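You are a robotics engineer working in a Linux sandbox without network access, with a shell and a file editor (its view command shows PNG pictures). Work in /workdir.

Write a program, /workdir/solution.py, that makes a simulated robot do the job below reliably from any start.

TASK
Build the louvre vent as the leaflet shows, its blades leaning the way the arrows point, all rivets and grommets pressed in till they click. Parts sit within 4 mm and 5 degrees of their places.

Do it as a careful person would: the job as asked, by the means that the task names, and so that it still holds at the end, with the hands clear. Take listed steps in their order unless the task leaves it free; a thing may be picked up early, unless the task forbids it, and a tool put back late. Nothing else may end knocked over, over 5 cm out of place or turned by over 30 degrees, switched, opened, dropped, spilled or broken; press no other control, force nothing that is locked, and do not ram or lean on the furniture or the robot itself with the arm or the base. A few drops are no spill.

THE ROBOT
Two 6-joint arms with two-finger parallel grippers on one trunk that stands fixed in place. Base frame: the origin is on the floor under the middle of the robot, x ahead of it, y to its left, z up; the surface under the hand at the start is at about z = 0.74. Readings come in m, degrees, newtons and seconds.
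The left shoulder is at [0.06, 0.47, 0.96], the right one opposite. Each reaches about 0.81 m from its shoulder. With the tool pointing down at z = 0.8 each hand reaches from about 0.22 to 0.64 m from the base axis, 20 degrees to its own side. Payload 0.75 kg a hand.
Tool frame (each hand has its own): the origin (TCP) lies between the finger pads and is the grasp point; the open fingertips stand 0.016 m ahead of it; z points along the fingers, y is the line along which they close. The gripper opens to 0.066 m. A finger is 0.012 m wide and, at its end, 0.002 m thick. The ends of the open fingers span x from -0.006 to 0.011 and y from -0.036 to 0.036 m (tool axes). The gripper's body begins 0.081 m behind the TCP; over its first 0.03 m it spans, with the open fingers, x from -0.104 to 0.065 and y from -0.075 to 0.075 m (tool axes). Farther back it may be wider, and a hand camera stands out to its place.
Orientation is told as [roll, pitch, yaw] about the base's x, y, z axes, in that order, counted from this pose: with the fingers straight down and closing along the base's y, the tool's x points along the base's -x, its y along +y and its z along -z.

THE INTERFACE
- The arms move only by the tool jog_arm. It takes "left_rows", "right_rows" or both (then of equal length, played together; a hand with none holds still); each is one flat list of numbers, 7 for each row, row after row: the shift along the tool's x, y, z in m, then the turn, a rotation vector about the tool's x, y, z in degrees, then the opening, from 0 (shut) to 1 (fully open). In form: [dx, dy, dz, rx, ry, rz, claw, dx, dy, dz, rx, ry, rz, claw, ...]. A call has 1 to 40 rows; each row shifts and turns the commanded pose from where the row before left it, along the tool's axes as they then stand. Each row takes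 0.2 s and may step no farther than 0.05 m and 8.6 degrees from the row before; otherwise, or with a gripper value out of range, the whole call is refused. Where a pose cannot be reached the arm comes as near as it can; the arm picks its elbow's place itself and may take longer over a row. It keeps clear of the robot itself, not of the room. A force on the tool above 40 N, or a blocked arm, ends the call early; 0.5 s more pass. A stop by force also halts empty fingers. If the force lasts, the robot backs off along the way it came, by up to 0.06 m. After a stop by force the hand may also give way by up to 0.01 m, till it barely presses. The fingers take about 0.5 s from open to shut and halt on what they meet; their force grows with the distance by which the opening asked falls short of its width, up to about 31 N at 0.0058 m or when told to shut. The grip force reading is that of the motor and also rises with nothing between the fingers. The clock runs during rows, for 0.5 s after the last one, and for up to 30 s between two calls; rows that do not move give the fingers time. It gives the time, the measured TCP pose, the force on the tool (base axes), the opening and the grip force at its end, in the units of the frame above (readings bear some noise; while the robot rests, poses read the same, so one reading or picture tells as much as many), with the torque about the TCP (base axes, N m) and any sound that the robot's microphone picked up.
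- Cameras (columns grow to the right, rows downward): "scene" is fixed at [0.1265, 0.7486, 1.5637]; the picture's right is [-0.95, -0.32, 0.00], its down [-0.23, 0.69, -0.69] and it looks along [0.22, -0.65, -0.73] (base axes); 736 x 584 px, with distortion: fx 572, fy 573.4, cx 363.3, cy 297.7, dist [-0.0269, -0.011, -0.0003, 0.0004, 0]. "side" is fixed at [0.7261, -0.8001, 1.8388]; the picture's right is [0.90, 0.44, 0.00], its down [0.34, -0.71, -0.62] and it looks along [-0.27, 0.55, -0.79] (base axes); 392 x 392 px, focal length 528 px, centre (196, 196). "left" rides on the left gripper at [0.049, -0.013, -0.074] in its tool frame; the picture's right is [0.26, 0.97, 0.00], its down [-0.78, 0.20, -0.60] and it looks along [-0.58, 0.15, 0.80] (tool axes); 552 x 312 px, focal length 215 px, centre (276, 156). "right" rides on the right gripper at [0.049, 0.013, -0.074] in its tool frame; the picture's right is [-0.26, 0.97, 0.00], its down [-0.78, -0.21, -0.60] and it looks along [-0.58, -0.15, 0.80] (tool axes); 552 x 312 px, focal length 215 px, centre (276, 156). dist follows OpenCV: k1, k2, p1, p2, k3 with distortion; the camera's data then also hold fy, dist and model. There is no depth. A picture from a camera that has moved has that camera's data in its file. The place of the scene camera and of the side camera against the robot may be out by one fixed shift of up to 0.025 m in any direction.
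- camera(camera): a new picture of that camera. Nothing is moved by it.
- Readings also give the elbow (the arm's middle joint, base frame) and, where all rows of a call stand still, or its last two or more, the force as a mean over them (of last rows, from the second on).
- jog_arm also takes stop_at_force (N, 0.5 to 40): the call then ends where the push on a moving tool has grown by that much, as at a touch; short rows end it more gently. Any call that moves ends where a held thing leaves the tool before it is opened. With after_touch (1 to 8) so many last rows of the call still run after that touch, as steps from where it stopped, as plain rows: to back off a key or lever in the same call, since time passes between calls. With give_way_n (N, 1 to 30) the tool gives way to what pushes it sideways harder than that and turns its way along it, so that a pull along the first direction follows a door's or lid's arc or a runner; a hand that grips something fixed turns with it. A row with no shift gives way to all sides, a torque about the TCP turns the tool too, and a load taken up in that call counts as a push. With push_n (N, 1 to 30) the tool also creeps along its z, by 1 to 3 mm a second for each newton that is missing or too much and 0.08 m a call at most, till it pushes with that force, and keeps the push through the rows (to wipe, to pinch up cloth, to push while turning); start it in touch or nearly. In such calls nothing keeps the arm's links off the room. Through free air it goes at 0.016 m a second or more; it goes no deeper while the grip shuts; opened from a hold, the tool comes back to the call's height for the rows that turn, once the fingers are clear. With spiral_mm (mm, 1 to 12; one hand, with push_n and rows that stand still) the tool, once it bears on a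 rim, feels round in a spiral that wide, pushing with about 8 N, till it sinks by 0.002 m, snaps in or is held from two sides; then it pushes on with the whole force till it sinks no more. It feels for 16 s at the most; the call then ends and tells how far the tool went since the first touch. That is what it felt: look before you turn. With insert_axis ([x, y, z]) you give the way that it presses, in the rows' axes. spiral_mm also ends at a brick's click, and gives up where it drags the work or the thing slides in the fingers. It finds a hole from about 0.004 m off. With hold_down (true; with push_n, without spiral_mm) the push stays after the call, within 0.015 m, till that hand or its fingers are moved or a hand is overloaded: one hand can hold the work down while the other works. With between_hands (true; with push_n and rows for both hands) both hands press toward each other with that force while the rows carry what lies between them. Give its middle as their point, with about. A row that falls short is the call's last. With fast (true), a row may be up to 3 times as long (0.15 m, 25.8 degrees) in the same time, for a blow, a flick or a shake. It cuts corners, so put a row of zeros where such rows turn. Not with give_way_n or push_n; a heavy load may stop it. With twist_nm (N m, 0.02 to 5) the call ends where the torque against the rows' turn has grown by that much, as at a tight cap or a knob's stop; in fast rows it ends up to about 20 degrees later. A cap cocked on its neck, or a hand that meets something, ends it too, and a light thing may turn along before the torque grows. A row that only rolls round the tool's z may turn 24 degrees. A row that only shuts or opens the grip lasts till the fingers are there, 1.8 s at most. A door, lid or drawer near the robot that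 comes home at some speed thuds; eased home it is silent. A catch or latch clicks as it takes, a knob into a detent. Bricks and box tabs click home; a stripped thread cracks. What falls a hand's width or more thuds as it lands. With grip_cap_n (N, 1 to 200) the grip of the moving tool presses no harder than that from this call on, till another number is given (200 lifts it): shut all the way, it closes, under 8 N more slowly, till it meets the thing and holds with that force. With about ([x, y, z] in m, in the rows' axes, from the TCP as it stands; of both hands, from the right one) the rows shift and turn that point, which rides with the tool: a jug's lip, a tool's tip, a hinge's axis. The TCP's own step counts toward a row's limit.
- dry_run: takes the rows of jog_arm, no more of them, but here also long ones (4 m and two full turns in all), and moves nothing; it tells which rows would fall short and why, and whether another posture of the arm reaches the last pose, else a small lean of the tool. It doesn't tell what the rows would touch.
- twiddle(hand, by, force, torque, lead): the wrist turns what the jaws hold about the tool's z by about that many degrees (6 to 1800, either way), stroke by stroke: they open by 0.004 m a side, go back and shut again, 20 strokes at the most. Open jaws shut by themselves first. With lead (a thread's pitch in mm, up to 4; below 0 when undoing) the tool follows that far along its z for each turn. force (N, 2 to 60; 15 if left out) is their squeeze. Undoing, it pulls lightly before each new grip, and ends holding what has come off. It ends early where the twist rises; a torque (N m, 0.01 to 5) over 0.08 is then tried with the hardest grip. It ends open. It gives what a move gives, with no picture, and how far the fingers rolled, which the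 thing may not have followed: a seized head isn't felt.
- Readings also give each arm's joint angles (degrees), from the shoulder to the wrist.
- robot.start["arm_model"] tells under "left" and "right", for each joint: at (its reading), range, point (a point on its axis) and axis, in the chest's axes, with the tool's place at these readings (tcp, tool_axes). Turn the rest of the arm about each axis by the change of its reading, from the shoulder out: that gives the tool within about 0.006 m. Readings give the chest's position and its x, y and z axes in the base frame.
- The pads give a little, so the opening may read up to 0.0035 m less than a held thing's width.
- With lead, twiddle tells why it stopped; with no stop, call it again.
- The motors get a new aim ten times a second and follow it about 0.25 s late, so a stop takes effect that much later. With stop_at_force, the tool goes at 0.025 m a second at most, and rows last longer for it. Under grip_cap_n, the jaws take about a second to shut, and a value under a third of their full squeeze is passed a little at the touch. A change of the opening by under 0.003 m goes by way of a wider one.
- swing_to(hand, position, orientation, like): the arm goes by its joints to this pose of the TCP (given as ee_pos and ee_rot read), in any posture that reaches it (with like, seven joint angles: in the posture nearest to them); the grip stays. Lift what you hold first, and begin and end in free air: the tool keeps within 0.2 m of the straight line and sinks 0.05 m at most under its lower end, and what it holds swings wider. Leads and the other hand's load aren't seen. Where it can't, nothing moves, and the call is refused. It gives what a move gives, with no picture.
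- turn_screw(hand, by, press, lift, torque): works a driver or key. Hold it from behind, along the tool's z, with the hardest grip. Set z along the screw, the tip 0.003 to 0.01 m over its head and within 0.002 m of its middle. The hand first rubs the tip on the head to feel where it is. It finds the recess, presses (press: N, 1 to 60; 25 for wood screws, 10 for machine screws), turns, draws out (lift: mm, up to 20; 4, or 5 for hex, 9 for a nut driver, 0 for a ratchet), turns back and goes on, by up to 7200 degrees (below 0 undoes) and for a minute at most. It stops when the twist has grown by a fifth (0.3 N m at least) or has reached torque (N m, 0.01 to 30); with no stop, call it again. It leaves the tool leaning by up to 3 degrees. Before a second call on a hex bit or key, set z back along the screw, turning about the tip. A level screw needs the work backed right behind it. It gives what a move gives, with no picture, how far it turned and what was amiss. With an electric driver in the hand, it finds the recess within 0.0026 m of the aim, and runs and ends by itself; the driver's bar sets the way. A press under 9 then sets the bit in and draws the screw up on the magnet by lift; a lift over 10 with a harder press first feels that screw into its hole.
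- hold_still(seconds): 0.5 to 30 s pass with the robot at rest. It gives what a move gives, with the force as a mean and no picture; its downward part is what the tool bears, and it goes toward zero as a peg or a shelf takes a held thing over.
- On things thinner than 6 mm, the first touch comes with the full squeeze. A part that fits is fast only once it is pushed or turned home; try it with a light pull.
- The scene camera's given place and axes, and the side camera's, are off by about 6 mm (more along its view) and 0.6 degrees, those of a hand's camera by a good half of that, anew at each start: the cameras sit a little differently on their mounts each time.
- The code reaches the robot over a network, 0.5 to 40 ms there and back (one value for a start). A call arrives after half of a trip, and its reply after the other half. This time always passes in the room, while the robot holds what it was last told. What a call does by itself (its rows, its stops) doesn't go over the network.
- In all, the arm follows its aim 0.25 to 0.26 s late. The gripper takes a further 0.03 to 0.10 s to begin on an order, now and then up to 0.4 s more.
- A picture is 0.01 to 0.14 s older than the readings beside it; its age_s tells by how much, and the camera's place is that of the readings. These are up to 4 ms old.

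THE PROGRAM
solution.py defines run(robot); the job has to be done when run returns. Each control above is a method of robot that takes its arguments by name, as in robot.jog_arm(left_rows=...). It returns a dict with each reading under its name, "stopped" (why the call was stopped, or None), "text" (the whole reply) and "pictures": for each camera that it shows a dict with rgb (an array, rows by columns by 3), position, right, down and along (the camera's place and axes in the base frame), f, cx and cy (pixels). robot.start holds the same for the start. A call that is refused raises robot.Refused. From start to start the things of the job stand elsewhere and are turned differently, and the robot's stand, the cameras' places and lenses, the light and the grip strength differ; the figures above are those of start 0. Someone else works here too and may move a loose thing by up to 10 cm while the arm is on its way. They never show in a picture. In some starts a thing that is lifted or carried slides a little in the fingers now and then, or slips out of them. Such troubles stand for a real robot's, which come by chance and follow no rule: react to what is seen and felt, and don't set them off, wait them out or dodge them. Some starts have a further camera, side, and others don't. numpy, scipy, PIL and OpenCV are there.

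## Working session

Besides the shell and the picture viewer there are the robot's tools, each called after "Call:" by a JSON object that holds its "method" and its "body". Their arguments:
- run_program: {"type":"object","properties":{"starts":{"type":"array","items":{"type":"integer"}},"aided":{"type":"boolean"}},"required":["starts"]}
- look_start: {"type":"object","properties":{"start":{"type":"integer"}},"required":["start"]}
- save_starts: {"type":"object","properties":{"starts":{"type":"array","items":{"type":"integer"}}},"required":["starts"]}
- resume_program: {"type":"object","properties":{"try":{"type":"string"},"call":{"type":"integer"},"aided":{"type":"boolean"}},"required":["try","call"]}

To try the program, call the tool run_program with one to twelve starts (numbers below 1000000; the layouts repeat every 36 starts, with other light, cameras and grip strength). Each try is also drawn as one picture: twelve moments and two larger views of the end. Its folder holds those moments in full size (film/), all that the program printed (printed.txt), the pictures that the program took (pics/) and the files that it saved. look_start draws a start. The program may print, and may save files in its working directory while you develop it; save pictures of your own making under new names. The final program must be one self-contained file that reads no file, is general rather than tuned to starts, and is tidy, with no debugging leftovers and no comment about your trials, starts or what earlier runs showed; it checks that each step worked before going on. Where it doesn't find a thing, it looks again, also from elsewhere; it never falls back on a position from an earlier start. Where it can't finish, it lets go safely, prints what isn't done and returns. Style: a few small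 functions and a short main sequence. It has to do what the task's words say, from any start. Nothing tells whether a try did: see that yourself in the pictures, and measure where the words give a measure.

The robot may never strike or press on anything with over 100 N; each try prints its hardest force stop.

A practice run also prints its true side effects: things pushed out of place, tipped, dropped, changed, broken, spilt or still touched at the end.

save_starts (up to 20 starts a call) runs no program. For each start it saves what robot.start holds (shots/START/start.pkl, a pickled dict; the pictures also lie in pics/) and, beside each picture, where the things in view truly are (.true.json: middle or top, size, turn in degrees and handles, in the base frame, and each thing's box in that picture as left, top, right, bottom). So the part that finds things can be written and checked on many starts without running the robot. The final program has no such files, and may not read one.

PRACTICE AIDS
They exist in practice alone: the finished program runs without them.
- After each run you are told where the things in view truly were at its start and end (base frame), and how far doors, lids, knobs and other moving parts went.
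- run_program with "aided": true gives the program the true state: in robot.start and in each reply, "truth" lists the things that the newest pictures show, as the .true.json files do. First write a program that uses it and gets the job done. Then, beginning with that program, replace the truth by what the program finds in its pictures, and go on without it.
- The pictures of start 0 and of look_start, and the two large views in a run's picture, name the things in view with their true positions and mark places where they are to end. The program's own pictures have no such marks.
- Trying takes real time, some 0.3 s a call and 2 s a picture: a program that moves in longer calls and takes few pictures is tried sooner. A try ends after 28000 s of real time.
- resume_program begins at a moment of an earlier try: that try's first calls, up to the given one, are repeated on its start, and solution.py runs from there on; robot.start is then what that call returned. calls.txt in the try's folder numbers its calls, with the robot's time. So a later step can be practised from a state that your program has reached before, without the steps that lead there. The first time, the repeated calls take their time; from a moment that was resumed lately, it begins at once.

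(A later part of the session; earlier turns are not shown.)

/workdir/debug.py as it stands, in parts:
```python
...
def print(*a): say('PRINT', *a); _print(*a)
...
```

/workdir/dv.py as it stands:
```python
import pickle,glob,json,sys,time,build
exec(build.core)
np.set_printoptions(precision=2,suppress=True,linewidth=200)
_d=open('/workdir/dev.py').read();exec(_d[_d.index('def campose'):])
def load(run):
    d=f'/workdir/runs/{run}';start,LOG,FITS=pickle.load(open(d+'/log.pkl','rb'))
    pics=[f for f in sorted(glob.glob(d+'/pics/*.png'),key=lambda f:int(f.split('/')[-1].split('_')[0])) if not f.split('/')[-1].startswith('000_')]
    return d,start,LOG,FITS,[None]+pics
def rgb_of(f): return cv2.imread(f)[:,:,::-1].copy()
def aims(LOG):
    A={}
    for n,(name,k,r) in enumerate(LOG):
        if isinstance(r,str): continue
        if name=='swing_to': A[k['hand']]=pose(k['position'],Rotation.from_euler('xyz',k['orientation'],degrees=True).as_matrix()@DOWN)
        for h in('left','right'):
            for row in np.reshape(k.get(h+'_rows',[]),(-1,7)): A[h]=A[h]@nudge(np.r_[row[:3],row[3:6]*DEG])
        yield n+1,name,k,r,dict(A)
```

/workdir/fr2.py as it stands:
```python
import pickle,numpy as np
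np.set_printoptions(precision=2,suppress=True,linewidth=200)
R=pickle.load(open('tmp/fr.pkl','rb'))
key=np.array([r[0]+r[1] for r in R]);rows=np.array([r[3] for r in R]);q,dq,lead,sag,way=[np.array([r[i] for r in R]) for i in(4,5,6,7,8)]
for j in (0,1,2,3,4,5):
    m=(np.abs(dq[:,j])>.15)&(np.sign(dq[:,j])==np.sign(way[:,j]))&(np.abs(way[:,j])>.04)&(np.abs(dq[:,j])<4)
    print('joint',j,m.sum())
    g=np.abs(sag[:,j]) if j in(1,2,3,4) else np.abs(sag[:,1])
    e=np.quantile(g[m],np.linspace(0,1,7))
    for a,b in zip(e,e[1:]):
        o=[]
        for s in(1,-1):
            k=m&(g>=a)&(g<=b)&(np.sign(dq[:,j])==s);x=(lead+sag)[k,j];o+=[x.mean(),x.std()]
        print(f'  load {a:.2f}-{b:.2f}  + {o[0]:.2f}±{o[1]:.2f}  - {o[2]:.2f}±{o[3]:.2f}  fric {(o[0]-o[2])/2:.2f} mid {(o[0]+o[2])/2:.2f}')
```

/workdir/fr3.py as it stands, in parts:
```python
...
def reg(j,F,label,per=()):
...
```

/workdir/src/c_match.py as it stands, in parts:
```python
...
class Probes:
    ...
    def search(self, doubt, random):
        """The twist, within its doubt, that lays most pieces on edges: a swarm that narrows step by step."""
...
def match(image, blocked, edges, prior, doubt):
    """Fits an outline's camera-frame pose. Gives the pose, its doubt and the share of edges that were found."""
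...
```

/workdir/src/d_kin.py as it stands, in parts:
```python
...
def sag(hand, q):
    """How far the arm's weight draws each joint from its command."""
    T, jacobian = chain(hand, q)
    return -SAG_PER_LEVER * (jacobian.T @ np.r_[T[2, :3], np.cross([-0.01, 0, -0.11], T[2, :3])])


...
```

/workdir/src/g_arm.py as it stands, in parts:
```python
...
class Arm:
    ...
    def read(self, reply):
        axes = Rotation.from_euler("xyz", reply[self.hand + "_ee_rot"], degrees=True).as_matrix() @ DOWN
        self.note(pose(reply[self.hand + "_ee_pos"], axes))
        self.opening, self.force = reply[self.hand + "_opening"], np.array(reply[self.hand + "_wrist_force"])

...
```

```bash
cd /workdir && cat src/c_match.py; cat fr4.py; cat lg.sh offl.py body.py | head -150; ls runs | tail -15
```

```text
# ---------------------------------------------------------------- matching outlines to pictures

FOCAL, CENTRE, SIZE = 215.3, np.array([275.5, 155.5]), (552, 312)


def project(points):
    return FOCAL * points[..., :2] / np.maximum(points[..., 2:], 1e-3) + CENTRE


class Shape:
    """A rigid thing: the short straight pieces of its edges, and boxes that hide what is behind them."""

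    def __init__(self):
        self.edges, self.boxes = np.zeros((0, 2, 3)), np.zeros((0, 2, 3))

    def path(self, points, closed=False, piece=8):
        points = np.array(points, float)
        for a, b in zip(points, np.roll(points, -1, 0) if closed else points[1:]):
            cuts = np.linspace(a, b, int(np.linalg.norm(b - a) / piece) + 2) * MM
            self.edges = np.r_[self.edges, np.stack([cuts[:-1], cuts[1:]], 1)]
        return self

    def rect(self, xs, ys, z):
        return self.path([(xs[i], ys[j], z) for i, j in ((0, 0), (0, 1), (1, 1), (1, 0))], closed=True)

    def ring(self, x, y, z, radius):
        angles = np.arange(10) * np.pi / 5
        return self.path([(x + 1.04 * radius * np.cos(a), y + 1.04 * radius * np.sin(a), z) for a in angles], closed=True)

    def solid(self, xs, ys, zs):
        self.boxes = np.r_[self.boxes, [np.sort([xs, ys, zs]).T * MM]]
        return self

    def block(self, xs, ys, zs):
        for x, y in itertools.product(xs, ys):
            self.path([(x, y, zs[0]), (x, y, zs[1])])
        return self.rect(xs, ys, zs[0]).rect(xs, ys, zs[1]).solid(xs, ys, zs)

    def outline(self, eye):
        """The pieces that the shape itself does not hide from this place."""
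        return self.edges[~self.hides(eye, self.edges.mean(1))]

    def surface(self):
        """Points along the edges of the shape's boxes."""
        shares = [share for share in itertools.product(np.linspace(0, 1, 5), repeat=3) if np.isin(share, (0, 1)).sum() > 1]
        return np.concatenate([low + np.array(shares) * (high - low) for low, high in self.boxes])

    def distance(self, points):
        """How far the nearest of these points lies from the shape's boxes."""
        outside = np.maximum(self.boxes[:, 0] - points[:, None], points[:, None] - self.boxes[:, 1])
        return (np.linalg.norm(np.maximum(outside, 0), axis=2) + np.minimum(outside.max(2), 0)).min()

    def hides(self, eye, points):
        """Which points lie behind this shape, as seen from the eye."""
        rays = (points - eye + 1e-12)[:, None]
        a, b = (self.boxes[:, 0] + 1e-4 - eye) / rays, (self.boxes[:, 1] - 1e-4 - eye) / rays
        enter, leave = np.minimum(a, b).max(2), np.maximum(a, b).min(2)
        return ((enter < leave) & (leave > 0) & (enter < 0.992)).any(1)


def in_sight(shape, T, others):
    """The pieces that show of a shape at the camera-frame pose T, with other shapes at their poses round it."""
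    edges = shape.outline(inv(T)[:3, 3])
    edges = edges[(np.abs(project(carry(T, edges.mean(1))) - CENTRE) < CENTRE + 50).all(1)]
    for other, place in others:
        edges = edges[~other.hides(inv(place)[:3, 3], carry(inv(place) @ T, edges.mean(1)))]
    return edges


class Probes:
    """Edge evidence in a picture, sampled across each piece of an outline."""

    def __init__(self, image, blocked, edges, T, reach):
        ends = carry(T, edges)
        middle = ends.mean(1)
        pixel, along = project(middle), np.diff(project(ends), axis=1)[:, 0]
        length = np.linalg.norm(along, axis=1)
        keep = np.flatnonzero((ends[..., 2].min(1) > 0.015) & (length > 1.5) & (pixel > 1).all(1) & (pixel < np.subtract(SIZE, 2)).all(1))
        keep = keep[~blocked[tuple(pixel[keep].round().astype(int).T[::-1])]]
        self.reach, self.count = reach, len(keep)
        if not self.count:
            return
        self.pixel, middle, along, length = pixel[keep], middle[keep], along[keep], length[keep]
        self.normal = along[:, ::-1] * [1, -1] / length[:, None]
        self.weight = np.minimum(1, length / 10)
        slope = FOCAL / middle[:, 2:] * np.c_[self.normal, -(self.normal * middle[:, :2]).sum(1) / middle[:, 2]] @ T[:3, :3]
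        self.jacobian = np.c_[slope, np.cross(edges[keep].mean(1), slope)]
        self.evidence = self.sample(image, blocked, along)

    def sample(self, image, blocked, along):
        """Log odds of an edge at each half pixel across each piece."""
        across = np.arange(-2 * self.reach - 1, 2 * self.reach + 2) / 2
        grid = (self.pixel[:, None, None] + np.linspace(-0.4, 0.4, 5)[:, None, None] * along[:, None, None]
                + across[:, None] * self.normal[:, None, None]).astype(np.float32).reshape(-1, len(across), 2)
        strips = cv2.remap(image, grid, None, cv2.INTER_CUBIC, borderMode=cv2.BORDER_REPLICATE).reshape(self.count, 5, -1, 3).mean(1)
        unseen = cv2.remap(blocked.view(np.uint8), grid[2::5], None, cv2.INTER_NEAREST, borderValue=1)[:, 1:-1] > 0
        strength = np.linalg.norm(strips[:, 2:] - strips[:, :-2], axis=2)
        nearby = cv2.dilate(strength, np.ones((1, 5)))
        odds = np.minimum(strength / 0.03, 6) ** 1.5 * (strength / (nearby + 1e-6)) ** 4
        return np.where(unseen, 0, np.log((0.3 + odds) / (0.6 + cv2.blur(odds, (41, 1), borderType=cv2.BORDER_REFLECT))))

    def score(self, twists, table):
        spot = np.clip(2 * (twists @ self.jacobian.T + self.reach) + 0.5, 0, 4 * self.reach).astype(int)
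        return table[np.arange(self.count), spot] @ self.weight

    def search(self, doubt, random):
        """The twist, within its doubt, that lays most pieces on edges: a swarm that narrows step by step."""
        root, stiffness = np.linalg.cholesky(doubt), np.linalg.inv(doubt)
        sight = (self.jacobian.T * self.weight) @ self.jacobian / self.weight.sum()
        swarm, blur = random.standard_normal((5000, 6)) @ root.T, self.reach / 5
        while True:
            width = 2 * int(blur) + 1
            table = cv2.GaussianBlur(cv2.dilate(self.evidence, np.ones((1, width))), (0, 0), blur + 0.3, sigmaY=1e-3)
            merit = 0.3 * self.score(swarm, table) - (0.5 if blur < 0.5 else 0.1) * (swarm @ stiffness * swarm).sum(1)
            best = swarm[np.argsort(-merit)[:200]]
            if blur < 0.5:
                return best[0]
            step = np.linalg.cholesky(np.linalg.inv(4 * stiffness + 3 * sight / blur ** 2))
            swarm, blur = np.r_[best, np.repeat(best, 6, 0) + random.standard_normal((1200, 6)) @ step.T], blur * 0.72

    def nearest_edges(self):
        """For each piece, the offset of the edge next to it and how far to trust it."""
        across = np.arange(-2 * self.reach, 2 * self.reach + 1) / 2
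        belief = np.exp(self.evidence - 0.5 * (across / 1.0) ** 2) * (self.evidence > 0)
        peak = across[belief.argmax(1)]
        belief = belief * (np.abs(across - peak[:, None]) < 1.1)
        total = belief.sum(1)
        return belief @ across / (total + 1e-9), self.weight * total / (total + 2)


def match(image, blocked, edges, prior, doubt):
    """Fits an outline's camera-frame pose. Gives the pose, its doubt and the share of edges that were found."""
    T, left, random = prior, doubt + doubt_of(0.01, 0.01), np.random.default_rng(0)
    doubt = left
    for round_ in range(5):
        probes = Probes(image, blocked, edges, T, 4)
        if probes.count < 8:
            return prior, doubt, 0.0
        if round_ < 2:
            spread = np.sqrt(np.percentile((probes.jacobian @ left * probes.jacobian).sum(1), 70))
            probes = Probes(image, blocked, edges, T, int(np.clip(3 * spread + 2, 4, 45)))
            T, left = T @ nudge(probes.search(left, random)), left / 9 + doubt_of(0.2, 0.05)
            continue
        offset, trust = probes.nearest_edges()
        weighted, stiffness = probes.jacobian.T * trust, np.linalg.inv(doubt)
        left = np.linalg.inv(stiffness + weighted @ probes.jacobian)
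        T = T @ nudge(left @ (weighted @ offset + stiffness @ gap(T, prior)))
    return T, left, trust.sum() / (probes.weight.sum() + 1.5 + len(edges) / 150)


def edge_image(rgb):
    """Log brightness and two colour ratios, in which edges weigh alike under any light."""
    red, green, blue = np.log(cv2.GaussianBlur(rgb.astype(np.float32), (0, 0), 0.6) + 14).transpose(2, 0, 1)
    return np.dstack([(red + green + blue) / 3, 1.4 * (red - blue), 1.4 * (green - (red + blue) / 2)])


def sweep(image, blocked, shape, poses):
    """Scores many camera-frame poses by how well the shape's edges run along those of the picture."""
    slope = cv2.Sobel(image, -1, 1, 0) + 1j * cv2.Sobel(image, -1, 0, 1)
    field = np.where(blocked, 0, (slope ** 2).sum(2) / ((np.abs(slope) ** 2).sum(2) + 0.3 ** 2))
    field = np.pad(cv2.GaussianBlur(field.real, (0, 0), 2) + 1j * cv2.GaussianBlur(field.imag, (0, 0), 2), 1)
    edges, scores = shape.edges[::len(shape.edges) // 150 + 1].astype(np.float32), []
    for batch in np.array_split(poses.astype(np.float32), len(poses) // 2000 + 1):
        ends = project((edges.reshape(-1, 3) @ batch[:, :3, :3].transpose(0, 2, 1) + batch[:, None, :3, 3]).reshape(len(batch), -1, 2, 3))
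        column, row = np.clip(ends.mean(2) + 1.5, 0, np.add(SIZE, 1)).astype(int).transpose(2, 0, 1)
        along = (ends[:, :, 1] - ends[:, :, 0]) @ [1, -1j] + 1e-9
        scores.append(-(field[row, column] * (along / np.abs(along)) ** 2).real.mean(1))
    return np.concatenate(scores)
exec(open('fr3.py').read().split('for j in(1,2)')[0])
N=np.array([r[2] for r in R])
for j in(0,1,2,3,4,5):
    s=S[:,j];g=np.abs(sag[:,j]);F=dict(one=one,s=s,g=g,sg=s*g,sv=s*np.minimum(np.abs(dq[:,j]),2))
    m,r,c=reg(j,F,'',(one,));K,n,x,ss,QQ=key[m],N[m],q[m][:,j],s[m],q[m];D=[]
    for a in range(len(r)):
        for b in range(a+1,min(a+12,len(r))):
            if K[a]==K[b]: D.append((abs(x[a]-x[b]),r[a]-r[b],ss[a]==ss[b],np.abs(QQ[a]-QQ[b]).max()))
    D=np.array(D);e=[0,.2,.4,.7,1,1.5,2,3,4,6,10,20,90]
    for same in(1,0): print('  same dir',same,' '.join(f'{b}:{1.48*np.median(np.abs(D[k,1])):.2f}' for a,b in zip(e,e[1:]) for k in[(D[:,0]>=a)&(D[:,0]<b)&(D[:,2]==same)&((D[:,3]<8)|(a>=4))] if k.sum()>15))
#!/bin/bash
# lg.sh run [from-pattern] : short log
sed -n "/${2:-.}/,\$p" runs/$1/log.txt | grep -v -e "^    pic [0-9]* . [a-z]* q0.[5-9]" -e "^    best" -e "^seek \[" -e "^    pic .* comb q" -e "heard: snap$" -e "^next_leg" -e "^pull" -e odds -e "None stops so far" -e "^    pic .* \(all\|housing\|board\) q" | sed '/^Traceback/,$d; /File "/,$d' | sed 's/  */ /g; s/\[ /[/g; s/ \]/]/g; s/-0\. /0 /g; s/-0\.\]/0]/g; s/\. / /g; s/\.\]/]/g; s/\[call /[/; s/ -> / /; s/ ! call / !/; s/ waist.*//; s/ aside \[0 0\]//; s/ q \[.*//' | cut -c1-170
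# offline planner check with true places
exec(open('dv.py').read())
from truth import things
class R: pass
def setup(s):
    r=R();r.start=pickle.load(open(f'shots/{s}/start.pkl','rb'));cell=Cell(r);T=things(s)
    cb=sorted([t for t in T if 'comb' in t['name']],key=lambda t:-t['centre'][0])[0]
    B=pose([*cb["centre"][:2],.752],turn(Z*cb["yaw"]*DEG))@at(155,0,0);cell.table.place.value=B
    f=[t for t in T if 'frame' in t['name']][0];cell.frame.place.value=inv(B)@pose([*f['centre'][:2],.752])@spin(Z,f['yaw']+90)
    for rv,t in zip(cell.rivets,[t for t in T if 'rivet' in t['name']]):
        P=pose(t['centre'])@spin(Z,t['yaw'])@(spin(Y,90) if 60<t['tilt']<120 else spin(X,180) if t['tilt']>120 else np.eye(4))@at(0,0,1)
        rv.place.value=inv(B)@P
    return cell
OUT=[]
def pick(arm,part,grasp): arm.held_=part;arm.g=grasp.pose
def put(move):
    arm,seat,turn=move.arm,move.seat,move.turn
    part=arm.held_;T0=part.pose()@arm.g;part.carrier=seat.carrier;part.place.value=seat.place@turn;T1=seat.pose(seat.early)@turn@arm.g
    ln=lambda T:np.arccos(-T[2,2])/DEG
    OUT.append(f'{part.name[0]}{arm.hand[0].upper()}{ln(T0):.0f}>{ln(T1):.0f}m{min(arm.margin(T0),arm.margin(T1)):.0f}')
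for s in map(int,sys.argv[1:]):
    cell=setup(s);OUT.clear();t0=time.time()
    def stow(cell):
        for rv in cell.rivets:
            if rv.place.value[2,3]<-.1: rv.place.value=free(cell,rv,holes(cell))[0].place;continue
            bring(cell,rv,free(cell,rv,holes(cell)))
        cell.board.place.value=shift(WORKING_DISTANCE-cell.board.pose()[0,3])
    for step in (stow,fit_grommets, fit_screen, fit_combs, fit_blades, fit_frame, fit_rivets):
        try: step(cell)
        except Trouble as e: OUT.append(f'!!{e}!!')
        OUT.append('|')
    print(s,' '.join(OUT),f'{time.time()-t0:.0f}s',flush=True)
STEPS[:] = [survey, draw_board_near, fit_screen, fit_combs, fit_blades, fit_frame, fit_rivets]
FAILS = [0]
def insist(cell, step, *arguments):
    for attempt in range(2):
        try:
            if attempt: recover(cell)
            return step(cell, *arguments)
        except Trouble as trouble:
            say('PRINT', trouble); last = trouble
    FAILS[0] += 1
    if FAILS[0] > 1 or step is not bring or arguments[0].name in ('screen', 'comb'): raise last
    clear_hands(cell)
def clear_away(cell): clear_hands(cell); [a.park() for a in cell.arms]
TRIES = 5
015_start91
015_start97
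015_start98
016_start106
016_start37
016_start41
016_start45
016_start48
016_start51
016_start52
016_start53
016_start59
016_start60
016_start68
016_start69
```

```bash
cd /workdir && export OMP_NUM_THREADS=1 OPENBLAS_NUM_THREADS=1; cat fr.py fr3.py | head -60; timeout 300 python3 fr4.py 2>&1 | tail -30
```

```text
# collects end leads of free moves
exec(open('dv.py').read())
R=[]
for d in sorted(glob.glob('runs/01[456]_*')):
    start,LOG,FITS=pickle.load(open(d+'/log.pkl','rb'));A={};Q={};ok={'left':False,'right':False}
    for n,(name,k,r) in enumerate(LOG,1):
        if isinstance(r,str) or name=='camera': continue
        if name=='swing_to': A[k['hand']]=pose(k['position'],Rotation.from_euler('xyz',k['orientation'],degrees=True).as_matrix()@DOWN);ok[k['hand']]=True
        for h in('left','right'):
            P=[]
            for row in np.reshape(k.get(h+'_rows',[]),(-1,7)): A[h]=A[h]@nudge(np.r_[row[:3],row[3:6]*DEG]);P.append(A[h])
            q=joints_for(h,pose(r[h+'_ee_pos'],Rotation.from_euler('xyz',r[h+'_ee_rot'],degrees=True).as_matrix()@DOWN))
            if P and (r['stopped'] or 'short by' in r['text']): ok[h]=False
            if len(P)>3 and ok[h] and np.abs(P[-1]-P[-2]).max()>1e-4 and np.abs(P[-3]-P[-2]).max()<1e-9 and np.abs(r[h+'_wrist_force']).max()<9:
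                c=joints_for(h,P[-2]);R.append((d[5:],h,n,len(P),q/DEG,(q-Q[h])/DEG,(c-q)/DEG,sag(h,q)/DEG,(c-joints_for(h,P[-1]))/DEG,r[h+'_opening']))
            Q[h]=q
pickle.dump(R,open('tmp/fr.pkl','wb'));print(len(R))
exec(open('fr2.py').read().split('for j in')[0])
keys=sorted(set(key));side=np.array([1 if r[1]=='right' else -1 for r in R])
def reg(j,F,label,per=()):
    m=(np.abs(dq[:,j])>.15)&(np.sign(dq[:,j])==np.sign(way[:,j]))&(np.abs(way[:,j])>.04)&(np.abs(dq[:,j])<4)
    y=(lead+sag)[m,j];A=np.array(list(F.values())).T[m]
    for f in per: A=np.c_[A,np.array([(key==k)*f for k in keys]).T[m]]
    lam=np.r_[np.zeros(len(F)),np.ones(A.shape[1]-len(F))]+1e-9;w=np.ones(len(y))
    for _ in range(5):
        c=np.linalg.solve((A.T*w)@A+np.diag(lam),(A.T*w)@y);r=y-A@c;w=1/(1+(r/.4)**2)
    print(j,label,f'rms {r.std():.3f} mad {1.48*np.median(np.abs(r)):.3f}',' '.join(f'{k}={v:.2f}' for k,v in zip(F,c)),'per',[c[len(F)+i*len(keys):len(F)+(i+1)*len(keys)].std().round(2) for i in range(len(per))])
    return m,r,c
one=np.ones(len(R));S=np.sign(dq)
for j in(1,2):
    s=S[:,j];g=np.abs(sag[:,j])
    F=dict(one=one,s=s);reg(j,F,'base')
    F.update(g=g,sg=s*g);reg(j,F,'load');reg(j,F,'load+per',(one,s))
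    F.update(o=np.sign(way[:,3-j])*(np.abs(dq[:,3-j])>.1),sv=s*np.minimum(np.abs(dq[:,j]),2),el=q[:,2]/90-1,sh=q[:,1]/45-1,g1=np.abs(sag[:,3-j]),side=side,w=q[:,0]/90,r=np.sin(q[:,3]*np.pi/180),p=q[:,4]/60-1);m,r,c=reg(j,F,'more',(one,s))
    reg(j,F,'more+',(one,s,q[:,2]/90-1,q[:,1]/45-1))
    # ripple?
    for k in ['016_start41right','016_start37right']:
        mm=key[m]==k;x=q[m][mm][:,j];best=[]
        for per in np.r_[np.arange(2,20,.1),np.arange(20,120,2)]:
            for nm,f in(('bias',1),('fric',s[m][mm])):
                A=np.c_[np.sin(2*np.pi*x/per)*f,np.cos(2*np.pi*x/per)*f];cc=np.linalg.lstsq(A,r[mm],rcond=None)[0];best.append((round((r[mm]-A@cc).std()/r[mm].std(),2),round(per,1),nm))
        print('  ',k,mm.sum(),r[mm].std().round(2),[tuple(map(str,b)) for b in sorted(best)[:2]])
0  rms 0.146 mad 0.130 one=-0.03 s=0.14 g=0.00 sg=0.00 sv=0.00 per [np.float64(0.11)]
  same dir 1 0.2:0.12 0.4:0.16 0.7:0.16 1:0.14 1.5:0.14 2:0.16 3:0.12 4:0.14 6:0.17 10:0.16 20:0.18 90:0.19
  same dir 0 0.2:0.14 0.4:0.18 0.7:0.19 1:0.18 1.5:0.13 2:0.16 3:0.14 4:0.19 6:0.16 10:0.16 20:0.17 90:0.18
1  rms 0.236 mad 0.214 one=0.02 s=0.55 g=-0.15 sg=0.50 sv=-0.01 per [np.float64(0.17)]
  same dir 1 0.2:0.17 0.4:0.20 0.7:0.26 1:0.21 1.5:0.22 2:0.21 3:0.20 4:0.21 6:0.23 10:0.23 20:0.26 90:0.30
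  same dir 0 0.2:0.23 0.4:0.24 0.7:0.28 1:0.31 1.5:0.29 2:0.25 3:0.25 4:0.24 6:0.26 10:0.26 20:0.28 90:0.31
2  rms 0.333 mad 0.281 one=-0.05 s=0.43 g=0.31 sg=0.01 sv=-0.08 per [np.float64(0.2)]
  same dir 1 0.2:0.22 0.4:0.26 0.7:0.29 1:0.28 1.5:0.33 2:0.35 3:0.36 4:0.34 6:0.31 10:0.31 20:0.32 90:0.37
  same dir 0 0.2:0.27 0.4:0.29 0.7:0.31 1:0.36 1.5:0.36 2:0.43 3:0.41 4:0.42 6:0.34 10:0.31 20:0.35 90:0.38
3  rms 0.265 mad 0.210 one=0.03 s=0.06 g=-0.06 sg=0.15 sv=0.01 per [np.float64(0.1)]
  same dir 1 0.2:0.18 0.4:0.23 0.7:0.27 1:0.26 1.5:0.25 2:0.28 3:0.30 4:0.31 6:0.22 10:0.25 20:0.31 90:0.40
  same dir 0 0.2:0.20 0.4:0.24 0.7:0.29 1:0.30 1.5:0.33 2:0.31 3:0.33 4:0.34 6:0.26 10:0.26 20:0.31 90:0.40
4  rms 0.275 mad 0.241 one=-0.03 s=0.18 g=-0.04 sg=-0.47 sv=0.04 per [np.float64(0.17)]
  same dir 1 0.2:0.20 0.4:0.25 0.7:0.33 1:0.30 1.5:0.25 2:0.27 3:0.26 4:0.29 6:0.28 10:0.30 20:0.30 90:0.33
  same dir 0 0.2:0.23 0.4:0.26 0.7:0.38 1:0.34 1.5:0.31 2:0.29 3:0.29 4:0.27 6:0.31 10:0.31 20:0.32 90:0.35
5  rms 0.343 mad 0.279 one=-0.03 s=0.17 g=0.00 sg=0.00 sv=-0.00 per [np.float64(0.12)]
  same dir 1 0.2:0.21 0.4:0.29 0.7:0.35 1:0.40 1.5:0.36 2:0.38 3:0.39 4:0.40 6:0.37 10:0.32 20:0.35 90:0.45
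  same dir 0 0.2:0.27 0.4:0.28 0.7:0.37 1:0.42 1.5:0.41 2:0.38 3:0.41 4:0.40 6:0.40 10:0.36 20:0.38 90:0.48
```

```bash
cd /workdir && export OMP_NUM_THREADS=1 OPENBLAS_NUM_THREADS=1; cat > fr5.py <<'E'
exec(open('fr3.py').read().split('for j in(1,2)')[0])
for j in (1,2,3,4):
    s=S[:,j];g=sag[:,j]; print('sag range',np.percentile(g,[2,25,50,75,98]))
    reg(j,dict(one=one,s=s,g=g,sg=s*np.abs(g)),'signed',(one,))
    reg(j,dict(s=s,g=g,sg=s*np.abs(g)),'signed0')
E
python3 fr5.py 2>&1 | tail -14
```

```text
sag range [0.61 1.   1.27 1.45 1.61]
1 signed rms 0.237 mad 0.213 one=0.02 s=0.54 g=-0.15 sg=0.50 per [np.float64(0.17)]
1 signed0 rms 0.297 mad 0.274 s=0.53 g=-0.13 sg=0.51 per []
sag range [0.21 0.31 0.37 0.43 0.48]
2 signed rms 0.337 mad 0.285 one=-0.07 s=0.40 g=0.35 sg=-0.09 per [np.float64(0.21)]
2 signed0 rms 0.405 mad 0.352 s=0.37 g=0.13 sg=0.03 per []
sag range [-0.37 -0.1   0.01  0.11  0.33]
3 signed rms 0.264 mad 0.205 one=0.02 s=0.07 g=0.25 sg=0.12 per [np.float64(0.1)]
3 signed0 rms 0.288 mad 0.237 s=0.07 g=0.26 sg=0.15 per []
sag range [-0.1   0.01  0.03  0.05  0.11]
4 signed rms 0.276 mad 0.248 one=-0.03 s=0.23 g=-0.02 sg=-0.48 per [np.float64(0.16)]
4 signed0 rms 0.327 mad 0.289 s=0.24 g=-0.25 sg=-0.43 per []
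```

```bash
cd /workdir && ./lg.sh 016_start41 "grommet right" | head -150
```

```text
next_move [189 t376] grommet right cost 5.7 lean 50>50 from [-205 189.9 14] to [55 -122 10] final True
take_hold [200 t404] True grommet opening 16.7 err [0.1 0.4 0.1 -0.1 0.2 0.1]
cramped [203 t412] False [0.8 0.4 0.8 -0.1 -1 0.1]
 lined [207 t417] [-0.2 0.5 -0.3 0.3 0.1 -0.2]
 at 1 lag 4.4 [2.5 1.4 4.3 0.4 -0.5 0] F [-10 -4 8]
 at 1 lag 4.5 [2.8 1.5 4.4 0.5 -0.4 -0.1] F [1 1 10]
cramped [210 t421] False [0.7 0.4 1.3 -0.2 -1.4 0.1]
 lined [217 t429] [-0.2 0.4 -0.4 0.1 0.1 -0.2] aside [-0.4 0.4]
 at 1 lag 4.5 [2.1 1.9 4.4 0.5 -0.4 0] F [-9 -4 8]
 at 1 lag 4.5 [2.3 2.1 4.4 0.7 -0.2 -0.3] F [1 -1 9]
cramped [220 t432] False [0.5 0.4 1.7 -0.3 -1.4 0.2]
 lined [224 t437] [0.9 -0.6 0.3 0.1 0 -0.1] aside [0.1 -0.8]
 at 1 lag 4.8 [1.9 1.3 4.7 0.4 -0.1 0.1] F [-6 -2 7]
 at 1 lag 4.7 [2.2 1.5 4.6 0.6 -0.4 0.1] F [2 -1 9]
cramped [227 t440] False [0.3 0.4 2.1 -0.2 -1.5 0.2]
 lined [235 t450] [0.9 1.3 0.2 0.1 0.1 0] aside [0.6 0.8]
 at 1 lag 4.9 [1.4 1.7 4.8 0.5 -0.3 0] F [-6 -3 6]
 at 1 lag 4.8 [1.6 1.7 4.7 0.4 -0.2 -0.3] F [0 -1 9]
cramped [238 t454] False [0.1 0.4 2.6 -0.2 -2 0.1]
 lined [242 t458] [-1.4 -0.4 0.7 -0.1 0.2 -0.1] aside [-1.2 -0.2]
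 at 2 lag 4.9 [1.7 1.2 4.8 0.4 -0.2 0.1] F [-9 -3 6]
 at 2 lag 4.7 [1.9 1.2 4.6 0.6 -0.1 -0.2] F [4 0 10]
cramped [245 t462] False [-0.1 0.4 3 -0.1 -2.3 0.1]
 lined [250 t468] [1.4 -0.1 1.2 0 0.2 0.1] aside [1.1 -0.7]
 at 2 lag 5.2 [2 0.7 5.1 0.3 -0.3 -0.2] F [-3 -2 6]
 at 2 lag 5.1 [2.3 0.8 4.9 0.4 -0.5 -0.2] F [3 0 10]
cramped [253 t471] False [-0.1 0.3 3.1 -0.1 -2.4 0.1]
 lined [257 t476] [-0.9 1.7 -0.4 0.1 0 0.2] aside [-0.4 1.4]
 at 2 lag 5.0 [2.4 0.7 4.8 0.4 -0.6 -0.1] F [-10 -4 9]
 at 2 lag 4.8 [2.6 0.9 4.7 0.6 -0.3 -0.4] F [3 0 11]
cramped [260 t479] False [-0.2 0.3 3.3 -0.1 -2.6 0]
 lined [264 t484] [-1.2 -0.7 0.5 -0.1 0.1 -0.1] aside [-0.7 -1.4]
 at 2 lag 4.8 [2.8 0.6 4.8 0.2 -0.4 0] F [-6 -4 6]
 at 2 lag 4.7 [2.4 0.7 4.6 0.7 -0.3 -0.6] F [7 0 12]
cramped [267 t487] False [-0.2 0.3 3.5 -0.1 -2.7 0]
 lined [270 t490] [0.9 0.7 0.1 0.1 -0.1 -0.1] aside [1.6 0.6]
 at 2 lag 4.9 [3.1 2 4.8 0.5 -0.3 0.1] F [-10 -4 9]
 at 2 lag 5.0 [3.3 2.1 4.8 0.9 -0.1 -0.4] F [6 3 12]
cramped [273 t494] False [-0.3 0.3 3.5 -0.1 -2.6 0]
 lined [275 t495] [-2.2 1.2 0.2 0.2 0 0.2] aside [-1.7 0.7]
 at 2 lag 5.0 [1.9 1.3 5 0.3 -0.2 -0.1] F [-7 -4 8]
 at 2 lag 5.0 [2.1 1.2 4.9 0.6 -0.3 -0.3] F [4 0 10]
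cramped [278 t499] False [-0.3 0.2 3.6 -0.1 -2.9 0]
 lined [282 t504] [1.3 -2.1 0.3 -0.3 0.1 0.2] aside [0.8 -1.7]
 at 2 lag 5.0 [2.2 0 5 0 0 -0.5] F [-10 -4 11]
 at 2 lag 5.1 [2.5 0.4 5 0.4 -0.4 -0.3] F [2 -1 10]
cramped [285 t507] False [-0.4 0.2 3.7 -0.1 -2.8 0]
 lined [288 t510] [0.8 2.7 0.2 -0.1 -0.1 0.1] aside [0.6 1.9]
 at 2 lag 5.7 [2.7 1 5.5 0.1 -0.7 -0.2] F [-10 -4 9]
 at 2 lag 5.7 [2.6 1 5.6 0.5 -0.6 -0.2] F [4 0 9]
cramped [291 t514] False [-0.5 0.2 3.8 -0.1 -3 0]
 lined [296 t519] [-1.8 -0.6 -0.4 0 -0.1 0.1] aside [-1.8 -1]
 at 2 lag 5.2 [1.5 0.9 5.2 0.1 -0.3 -0.1] F [-8 -2 6]
 at 2 lag 5.1 [1.8 1.1 5.1 0.3 -0.3 -0.3] F [2 -2 9]
cramped [299 t523] False [-0.5 0.2 3.8 -0.2 -3 0]
 lined [301 t524] [2.5 0.2 0.2 0 0 0] aside [2.1 -0.5]
 at 2 lag 5.6 [3 1.4 5.5 0.4 -0.5 -0.2] F [-10 -5 9]
 at 2 lag 5.6 [3 1.6 5.5 0.5 -0.3 -0.4] F [-3 0 12]
TROUBLE [304 t528] put the grommet does not go in
PRINT the grommet does not go in; that was attempt 1
recover [304 t528] 
put_back [304 t528] 
cramped [307 t536] False [-0.5 0.1 3.9 -0.1 -2.8 0]
 lined [315 t547] [-0.2 0.3 0.2 -0.1 0.1 -0.2]
 at 8 lag 6.2 [1.3 2.2 6.2 0.4 -0.2 -0.3] F [-3 -5 2]
 at 8 lag 0.6 [-0.7 -0.2 -0.7 0.2 -0.2 0.2] F [2 3 6]
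 at 0 lag 7.1 [1.1 3.4 7 0.8 -0.1 -0.2] F [-2 -6 4]
 at 0 lag 6.9 [1.3 3.4 6.8 0.9 -0.1 -0.3] F [2 3 8]
cramped [321 t554] False [-0.4 0.1 3.9 -0.1 -3 0]
 lined [324 t557] [-0.6 0.3 -1.2 -0.2 0.2 -0.1] aside [-0.4 0.4]
 at 8 lag 6.7 [2.5 3.5 6.5 0.6 -0.5 -0.2] F [-2 -4 3]
 at 8 lag 0.6 [0.1 -0.7 -1 -0.2 -0.4 0.3] F [0 1 4]
 at 1 lag 7.0 [2.4 4 6.9 0.8 -0.4 -0.1] F [-2 -4 4]
 at 1 lag 6.8 [2.5 4 6.6 1 -0.1 -0.4] F [2 7 9]
cramped [330 t564] False [-0.4 0.1 3.8 -0.1 -2.9 0]
 lined [332 t566] [0.4 -0.8 -0.4 -0.1 0.1 -0.1] aside [0.1 -0.8]
 at 8 lag 5.0 [2.5 2.5 4.8 0.7 -0.5 -0.3] F [-3 -6 2]
 at 8 lag 1.0 [-0.7 -1.1 -1.2 -0.3 0.6 -0.2] F [1 1 5]
 at 1 lag 8.2 [2.7 4.4 8 1 -0.5 -0.4] F [0 -1 2]
 at 1 lag 6.6 [2.3 3 6.5 0.8 0 -0.6] F [2 8 8]
cramped [338 t573] False [-0.4 0.1 3.8 -0.1 -3 0]
 lined [343 t579] [0 1.1 0.9 0.1 0.2 0.1] aside [0.6 0.8]
 at 8 lag 0.7 [0 0.9 -0.3 0 0.1 0] F [-3 -7 3]
 at 1 lag 6.6 [0.4 2.1 6.5 0.4 0.2 -0.3] F [-4 -9 8]
 at 1 lag 6.6 [0.6 2.4 6.5 0.4 -0.1 -0.1] F [-3 -4 11]
lower_blindly [348 t584] 
 pic 73 l grommet WIDE q0.45/0.67 [0.8 7.6 0.3 -0.2 -0.2 0]
next_move [367 t627] grommet right cost 8.3 lean 30>30 from [-204 197.9 14.2] to [55 -122 10] final True
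 pic 74 r grommet q0.16/0.23 [0 0 0 0 0 0]
take_hold [371 t646] False grommet opening 27.5 err [-12.9 2 -50.4 -0.5 0.4 -0.1]
TROUBLE [371 t646] pick the grommet is not where it was
PRINT the grommet is not where it was; that was attempt 2
recover [371 t646] 
 pic 76 l grommet q0.14/0.24 [0 0 0 0 0 0]
 !439 t983.3 None left hand out of reach, approached as far as the arm can: row 30 (row 30: the arm would meet the robot's body; short by 0.009 m and 0.0 degrees)
TROUBLE [439 t983] seek the left arm was stopped
PRINT the left arm was stopped; that was attempt 3
recover [439 t983] 
 !506 t1288.8 None left hand out of reach, approached as far as the arm can: row 29 (row 29: the arm would meet the robot's body; short by 0.005 m and 0.0 degrees)
TROUBLE [506 t1289] seek the left arm was stopped
PRINT the left arm was stopped; that was attempt 4
recover [506 t1289] 
 !573 t1612.3 None left hand out of reach, approached as far as the arm can: row 32 (row 32: the arm would meet the robot's body; short by 0.008 m and 0.0 degrees)
TROUBLE [573 t1612] seek the left arm was stopped
PRINT the left arm was stopped; that was attempt 5
PRINT Not done, because the left arm was stopped: fit grommets, fit screen, fit combs, fit blades, fit frame, fit rivets
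take_hold [587 t1638] True board opening 13.7 err [0.2 -0.1 -0.1 -0.1 0 0.1]
take_hold [611 t1679] True board opening 13.7 err [0.4 0 1 0.1 0 -0.1]
slide_board [624 t1694] [7.6 -3.9 0.1 0 0 -0.1] board [568.6 -25 752.8] 0.7
```

```bash
cd /workdir && cat > att.py <<'E'
import glob,re,sys
for d in sorted(glob.glob(f'runs/{sys.argv[1]}_*')):
    out=[];cur=None
    for l in open(d+'/log.txt'):
        m=re.match(r'next_move -> \[call \d+ t(\d+)\] (\w+) (\w+) cost \S+ lean (\d+)>(\d+).*final (\w+)',l)
        if m: cur=[m[2][0].upper() if m[6]=='True' else m[2][0],m[3][0],0,''];out.append(cur)
        elif cur and l.startswith('  lined'): cur[2]+=1
        elif cur and l.startswith('thumb'): cur[3]+='t'
        elif cur and l.startswith('TROUBLE'): cur[3]+='!'
        m=re.search(r'\[call \d+ t(\d+)\]',l)
        if m: t=m[1]
    print(d[9:].ljust(9),t,' '.join(f'{a}{b}{c if c!=1 else ""}{e}' for a,b,c,e in out))
E
python3 att.py 016; python3 att.py 015
```

```text
start106  1599 Rl0 Rl Rl0 Rl Rl0 Rl Grt Gr Gl Gl Sr Cr Cr Br Br Br Br Br Br Fl2! Fl!!!!!
start37   2086 Rl0 Rl Rl0 Rl Rl0 Rl Rl0 Rl2 gl Gr gl Grt Gl3 Gl sr Sl Cr Cl Br4t Brt Br Br2 Br2 Br13 Fl Rlt Rl Rl2 Rl3
start41   1694 Rl0 Rl Rl0 Rl Rl0 Rl Rl0 Rl Gr18! Gr0!!!!
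start45   1671 Rl0 Rl Rl0 Rl Rl0 Rl rl0 rl Rl Gr gl Gr Gl Gl Sr Cr Cl Br Br Br Br Br Br2 Fl Rr Rl Rl2 Rl
start48   2098 Rl0 Rl Rl0 Rl Rl0 Rl Rl0 Rl gl Grt gl Gr Glt Glt sr5 Sl2 Cr Cl Br Br Br Br Br Br fl fl fl fl fl! fl fl fl fl fl! fl fl fl fl fl! fl fl fl fl fl! fl fl fl0
start51   1512 Rl0 Rl Rl0 Rl Rl0 Rl Rl0 Rl Gr gl Gr Gl Gl Sr Cr Cl Br Br Br Br Br Br Fl Rr2 Rl Rl Rl2
start52   1601 Rl0 Rl Rl0 Rl Rl0 Rl Rl0 Rl Gr gl Gr Gl Glt Sr Cr Cl Br Br Br Br Br Br Fl Rr Rl Rl Rl
start53   1866 Rl0 Rl Rl0 Rl Rl0 Rl Rl0 Rl gl Gr gl Grt Gl Glt sr0! sr Sl Cr Cl Br2 Br Br Br Br Br Fl2 Rl6t!!
start59   1685 Rl0 Rl Rl0 Rl Rl0 Rl2 Rl0 Rl Gr Gr Gl Gl Sr Cr Cr Br Br Br Br Br2 Br2 Fl Rr Rl2 Rl2 Rl2t
start60   1634 Rl0 Rl Rl0 Rl Rl0 Rl Rl0 Rl gl Gr gl Gr Gl2 Gl sr Sl Cr Cl Br Brt Br Br2 Br Br Fl Rl Rl Rl Rl
start68   1536 Rl0 Rl Rl0 Rl Rl0 Rl2 Rl0 Rl Gr Gr Glt Gl Sr Cr Cr Br2 Br Br Br Br Br Fl Rr Rl Rl Rl
start69   1752 Rl0 Rl Rl0 Rl Rl0 Rl gl Gr gl Grt Gl Glt sr Sl Cr Cl Br Br Br Br Br4 Br Fl Rl3t Rl Rl Rl
start102  1901 Rl0 Rl Rl0 Rl Rl0 Rl0! Rl Rl0 Rl Rl0 Rl0! rl Rl Grt gl Grt Gl Gl Sr Cr Cl Br Brt Br Br7 Br Br Fl Rr5 Rl Rl Rlt! Rr0!
start74   835 Rl0 Rl Rl0 Rl Rl0 Rl rl0 rl0! rl0! rl0! rl Rl11! Rl7!
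start75   1940 Rl0 Rl Rl0 Rl rl0 rl Rl0! Rl Rl0 Rl gl Gr gl Gr Gl2t Glt sr Sl Cr Cl Br Br2 Br Br2 Br Br Fl Rl9! Rl0! rl0! rl0! rl Rl0!
start78   1701 Rl0 Rl Rl0 Rl Rl0 Rl Rl0 Rl Grt gl Gr Gl3 Gl Sr2 Cr Cl Br Br Br Br Br Br Fl0! Fl Rr Rl2 Rl2 Rl
start80   1503 Rl0 Rl3 Rl0 Rl Rl0 Rl Rl0 Rl Gr Gr Gl Gl Sr Cr Cr Br Br Br2 Br Br Br Fl Rr3 Rr Rr5 Rl!!!!!
start82   1539 Rl0 Rl Rl0 Rl Rl0 Rl Rl0 Rl Grt gl Gr Gl Gl Sr Cr Cl Br Br Br Br Br Br Fl Rr Rl2 Rl2 Rl2
start83   1706 rl0 rl0! rl Rl Rl0 Rl rl0 rl Rl5 Rl0 Rl Grt gl Gr Glt Gl Sr Cr Cl Br Br Br Br Br Br Fl Rr Rl Rl Rl
start85   2021 Rl0 Rl2 rl0 rl Rl Rl0 Rl Rl0 Rl Gr gl Gr Gl Gl Sr Cr Cl Br Br Br Br Br Br Fl Rr14! Rr0! rr Rr0! Rr Rl3 Rl3 Rl2
start86   1549 Rl0 Rl Rl0 Rl Rl0 Rl Rl0 Rl Grt gl Gr Glt Glt Sr Cr Cl Br Br Br Br Br Br Fl Rr2t Rl Rl Rl
start91   1539 Rl0 Rl0!!! Rl Rl0 Rl Rl0 Rl Rl0 Rl Grt Gr0! gl0!!!!
start97   730 Rl0 Rl Rl0 Rl Rl0 Rl Rl0 Rl Gr0! gl0!!!!
start98   1238 Rl0 Rl Rl0 Rl Rl0 Rl rl0 rl Rl Gr8 gl Gr Gl Gl Sr3 Cr Cl0! Cl0! Cl0! Cl0! Cl0!
```

```bash
cd /workdir && ./lg.sh 016_start106 "frame left" | head -90; cat runs/016_start106/printed.txt | head; ls runs/016_start106
```

```text
next_move [677 t1265] frame left cost 18.0 lean 20>20 from [10.8 296.2 0.4] to [0 0 53] final True
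take_hold [687 t1290] True frame opening 22.5 err [0 -0.4 -0.6 0 -0.1 0]
cramped [692 t1308] False [-0.3 -0.1 -1 -1.4 0.2 0.6]
 pic 253 r frame WIDE q0.33/0.65 [0.8 0.1 9.5 -4.7 3 0.9]
 lined [706 t1332] [-12.5 23.3 -8.1 2.9 1.5 -0.2]
 pic 255 r frame WIDE q0.49/0.71 [-0.7 0.3 3.4 -4 2.1 0.4]
 at 14 lag 26.0 [-10.8 17.6 17.2 -2.7 2.3 0.1] F [2 -2 -1]
 at 14 lag 34.5 [-12.7 16.7 24.3 -3.4 2.3 0] F [0 0 2]
cramped [713 t1342] True [-0.2 -2.1 1.4 -10 -3.7 4]
TROUBLE [713 t1342] put the frame has slid between the fingers
PRINT the frame has slid between the fingers; that was attempt 1
recover [713 t1342] 
put_back [713 t1342] 
cramped [717 t1357] False [-1.3 -2.2 1.1 -10.1 0.2 3.7]
 lined [720 t1361] [0 -0.6 -0.4 0 0 0]
 at 8 lag 1.0 [-0.8 0.9 -0.9 0 0.2 0.1] F [1 -1 1]
 at 0 lag 1.5 [-0.3 -0.4 1.1 0.1 -0.1 0] F [-4 3 1]
next_move [734 t1407] frame left cost 19.2 lean 30>30 from [16 294.9 0.1] to [0 0 53] final True
take_hold [741 t1423] True frame opening 22.7 err [-0.6 -0.5 0.3 0.2 -0.2 0.2]
cramped [746 t1437] False [-0.3 -0.3 0 0.1 0.1 0.2]
 lined [754 t1449] [0.3 -0.1 -0.9 0 -0.1 0]
 at 14 lag 1.8 [-1.1 1.2 -1.7 0.5 0 -0.3] F [-2 5 0]
 at 14 lag 0.9 [-1 -0.5 -5.1 -0.2 0.2 0] F [6 -12 -4]
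 at 9 lag 1.2 [0.4 -1.1 0.9 -0.1 -0.1 -0.1] F [5 -11 0]
 at 9 lag 1.8 [-1.7 -0.4 -0.2 -0.3 0.2 -0.4] F [-6 11 -1]
 at 5 lag 1.4 [-1.1 -0.5 -1.5 0.2 0.2 -0.3] F [-8 12 -1]
 at 5 lag 1.0 [0.9 0 -2.3 0 0 -0.2] F [9 -12 -2]
 at 3 lag 1.0 [0.4 1.2 -0.4 0.3 0 0] F [-1 3 -4]
 sitlag 1.3
sits [779 t1472] True frame [-0.2 0.8 0.1 -0.5 0.2 0.4]
next_move [779 t1472] rivet NO PLAN
TROUBLE [779 t1472] bring the rivet could not be brought to its place
PRINT the rivet could not be brought to its place; that was attempt 1
recover [779 t1472] 
next_move [784 t1500] rivet NO PLAN
TROUBLE [784 t1500] bring the rivet could not be brought to its place
PRINT the rivet could not be brought to its place; that was attempt 2
recover [784 t1500] 
next_move [786 t1513] rivet NO PLAN
TROUBLE [786 t1513] bring the rivet could not be brought to its place
PRINT the rivet could not be brought to its place; that was attempt 3
recover [786 t1513] 
next_move [788 t1525] rivet NO PLAN
TROUBLE [788 t1525] bring the rivet could not be brought to its place
PRINT the rivet could not be brought to its place; that was attempt 4
recover [788 t1525] 
next_move [790 t1538] rivet NO PLAN
TROUBLE [790 t1538] bring the rivet could not be brought to its place
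PRINT the rivet could not be brought to its place; that was attempt 5
PRINT Not done, because the rivet could not be brought to its place: fit rivets
take_hold [797 t1558] True board opening 13.7 err [0.4 0.3 -0.3 0 0.1 0.2]
take_hold [817 t1587] True board opening 13.9 err [0.3 -0.1 0.3 0.1 0.1 0]
slide_board [827 t1599] [-2.5 0 0.1 0 0.1 -0.3] board [521.1 -135.6 753.3] -0.6
the frame has slid between the fingers; that was attempt 1
the rivet could not be brought to its place; that was attempt 1
the rivet could not be brought to its place; that was attempt 2
the rivet could not be brought to its place; that was attempt 3
the rivet could not be brought to its place; that was attempt 4
the rivet could not be brought to its place; that was attempt 5
Not done, because the rivet could not be brought to its place: fit rivets
calls 828 pics 293 sim 1604.8 cpu 379
calls.txt
film.png
log.pkl
log.txt
printed.txt
solution.py
```

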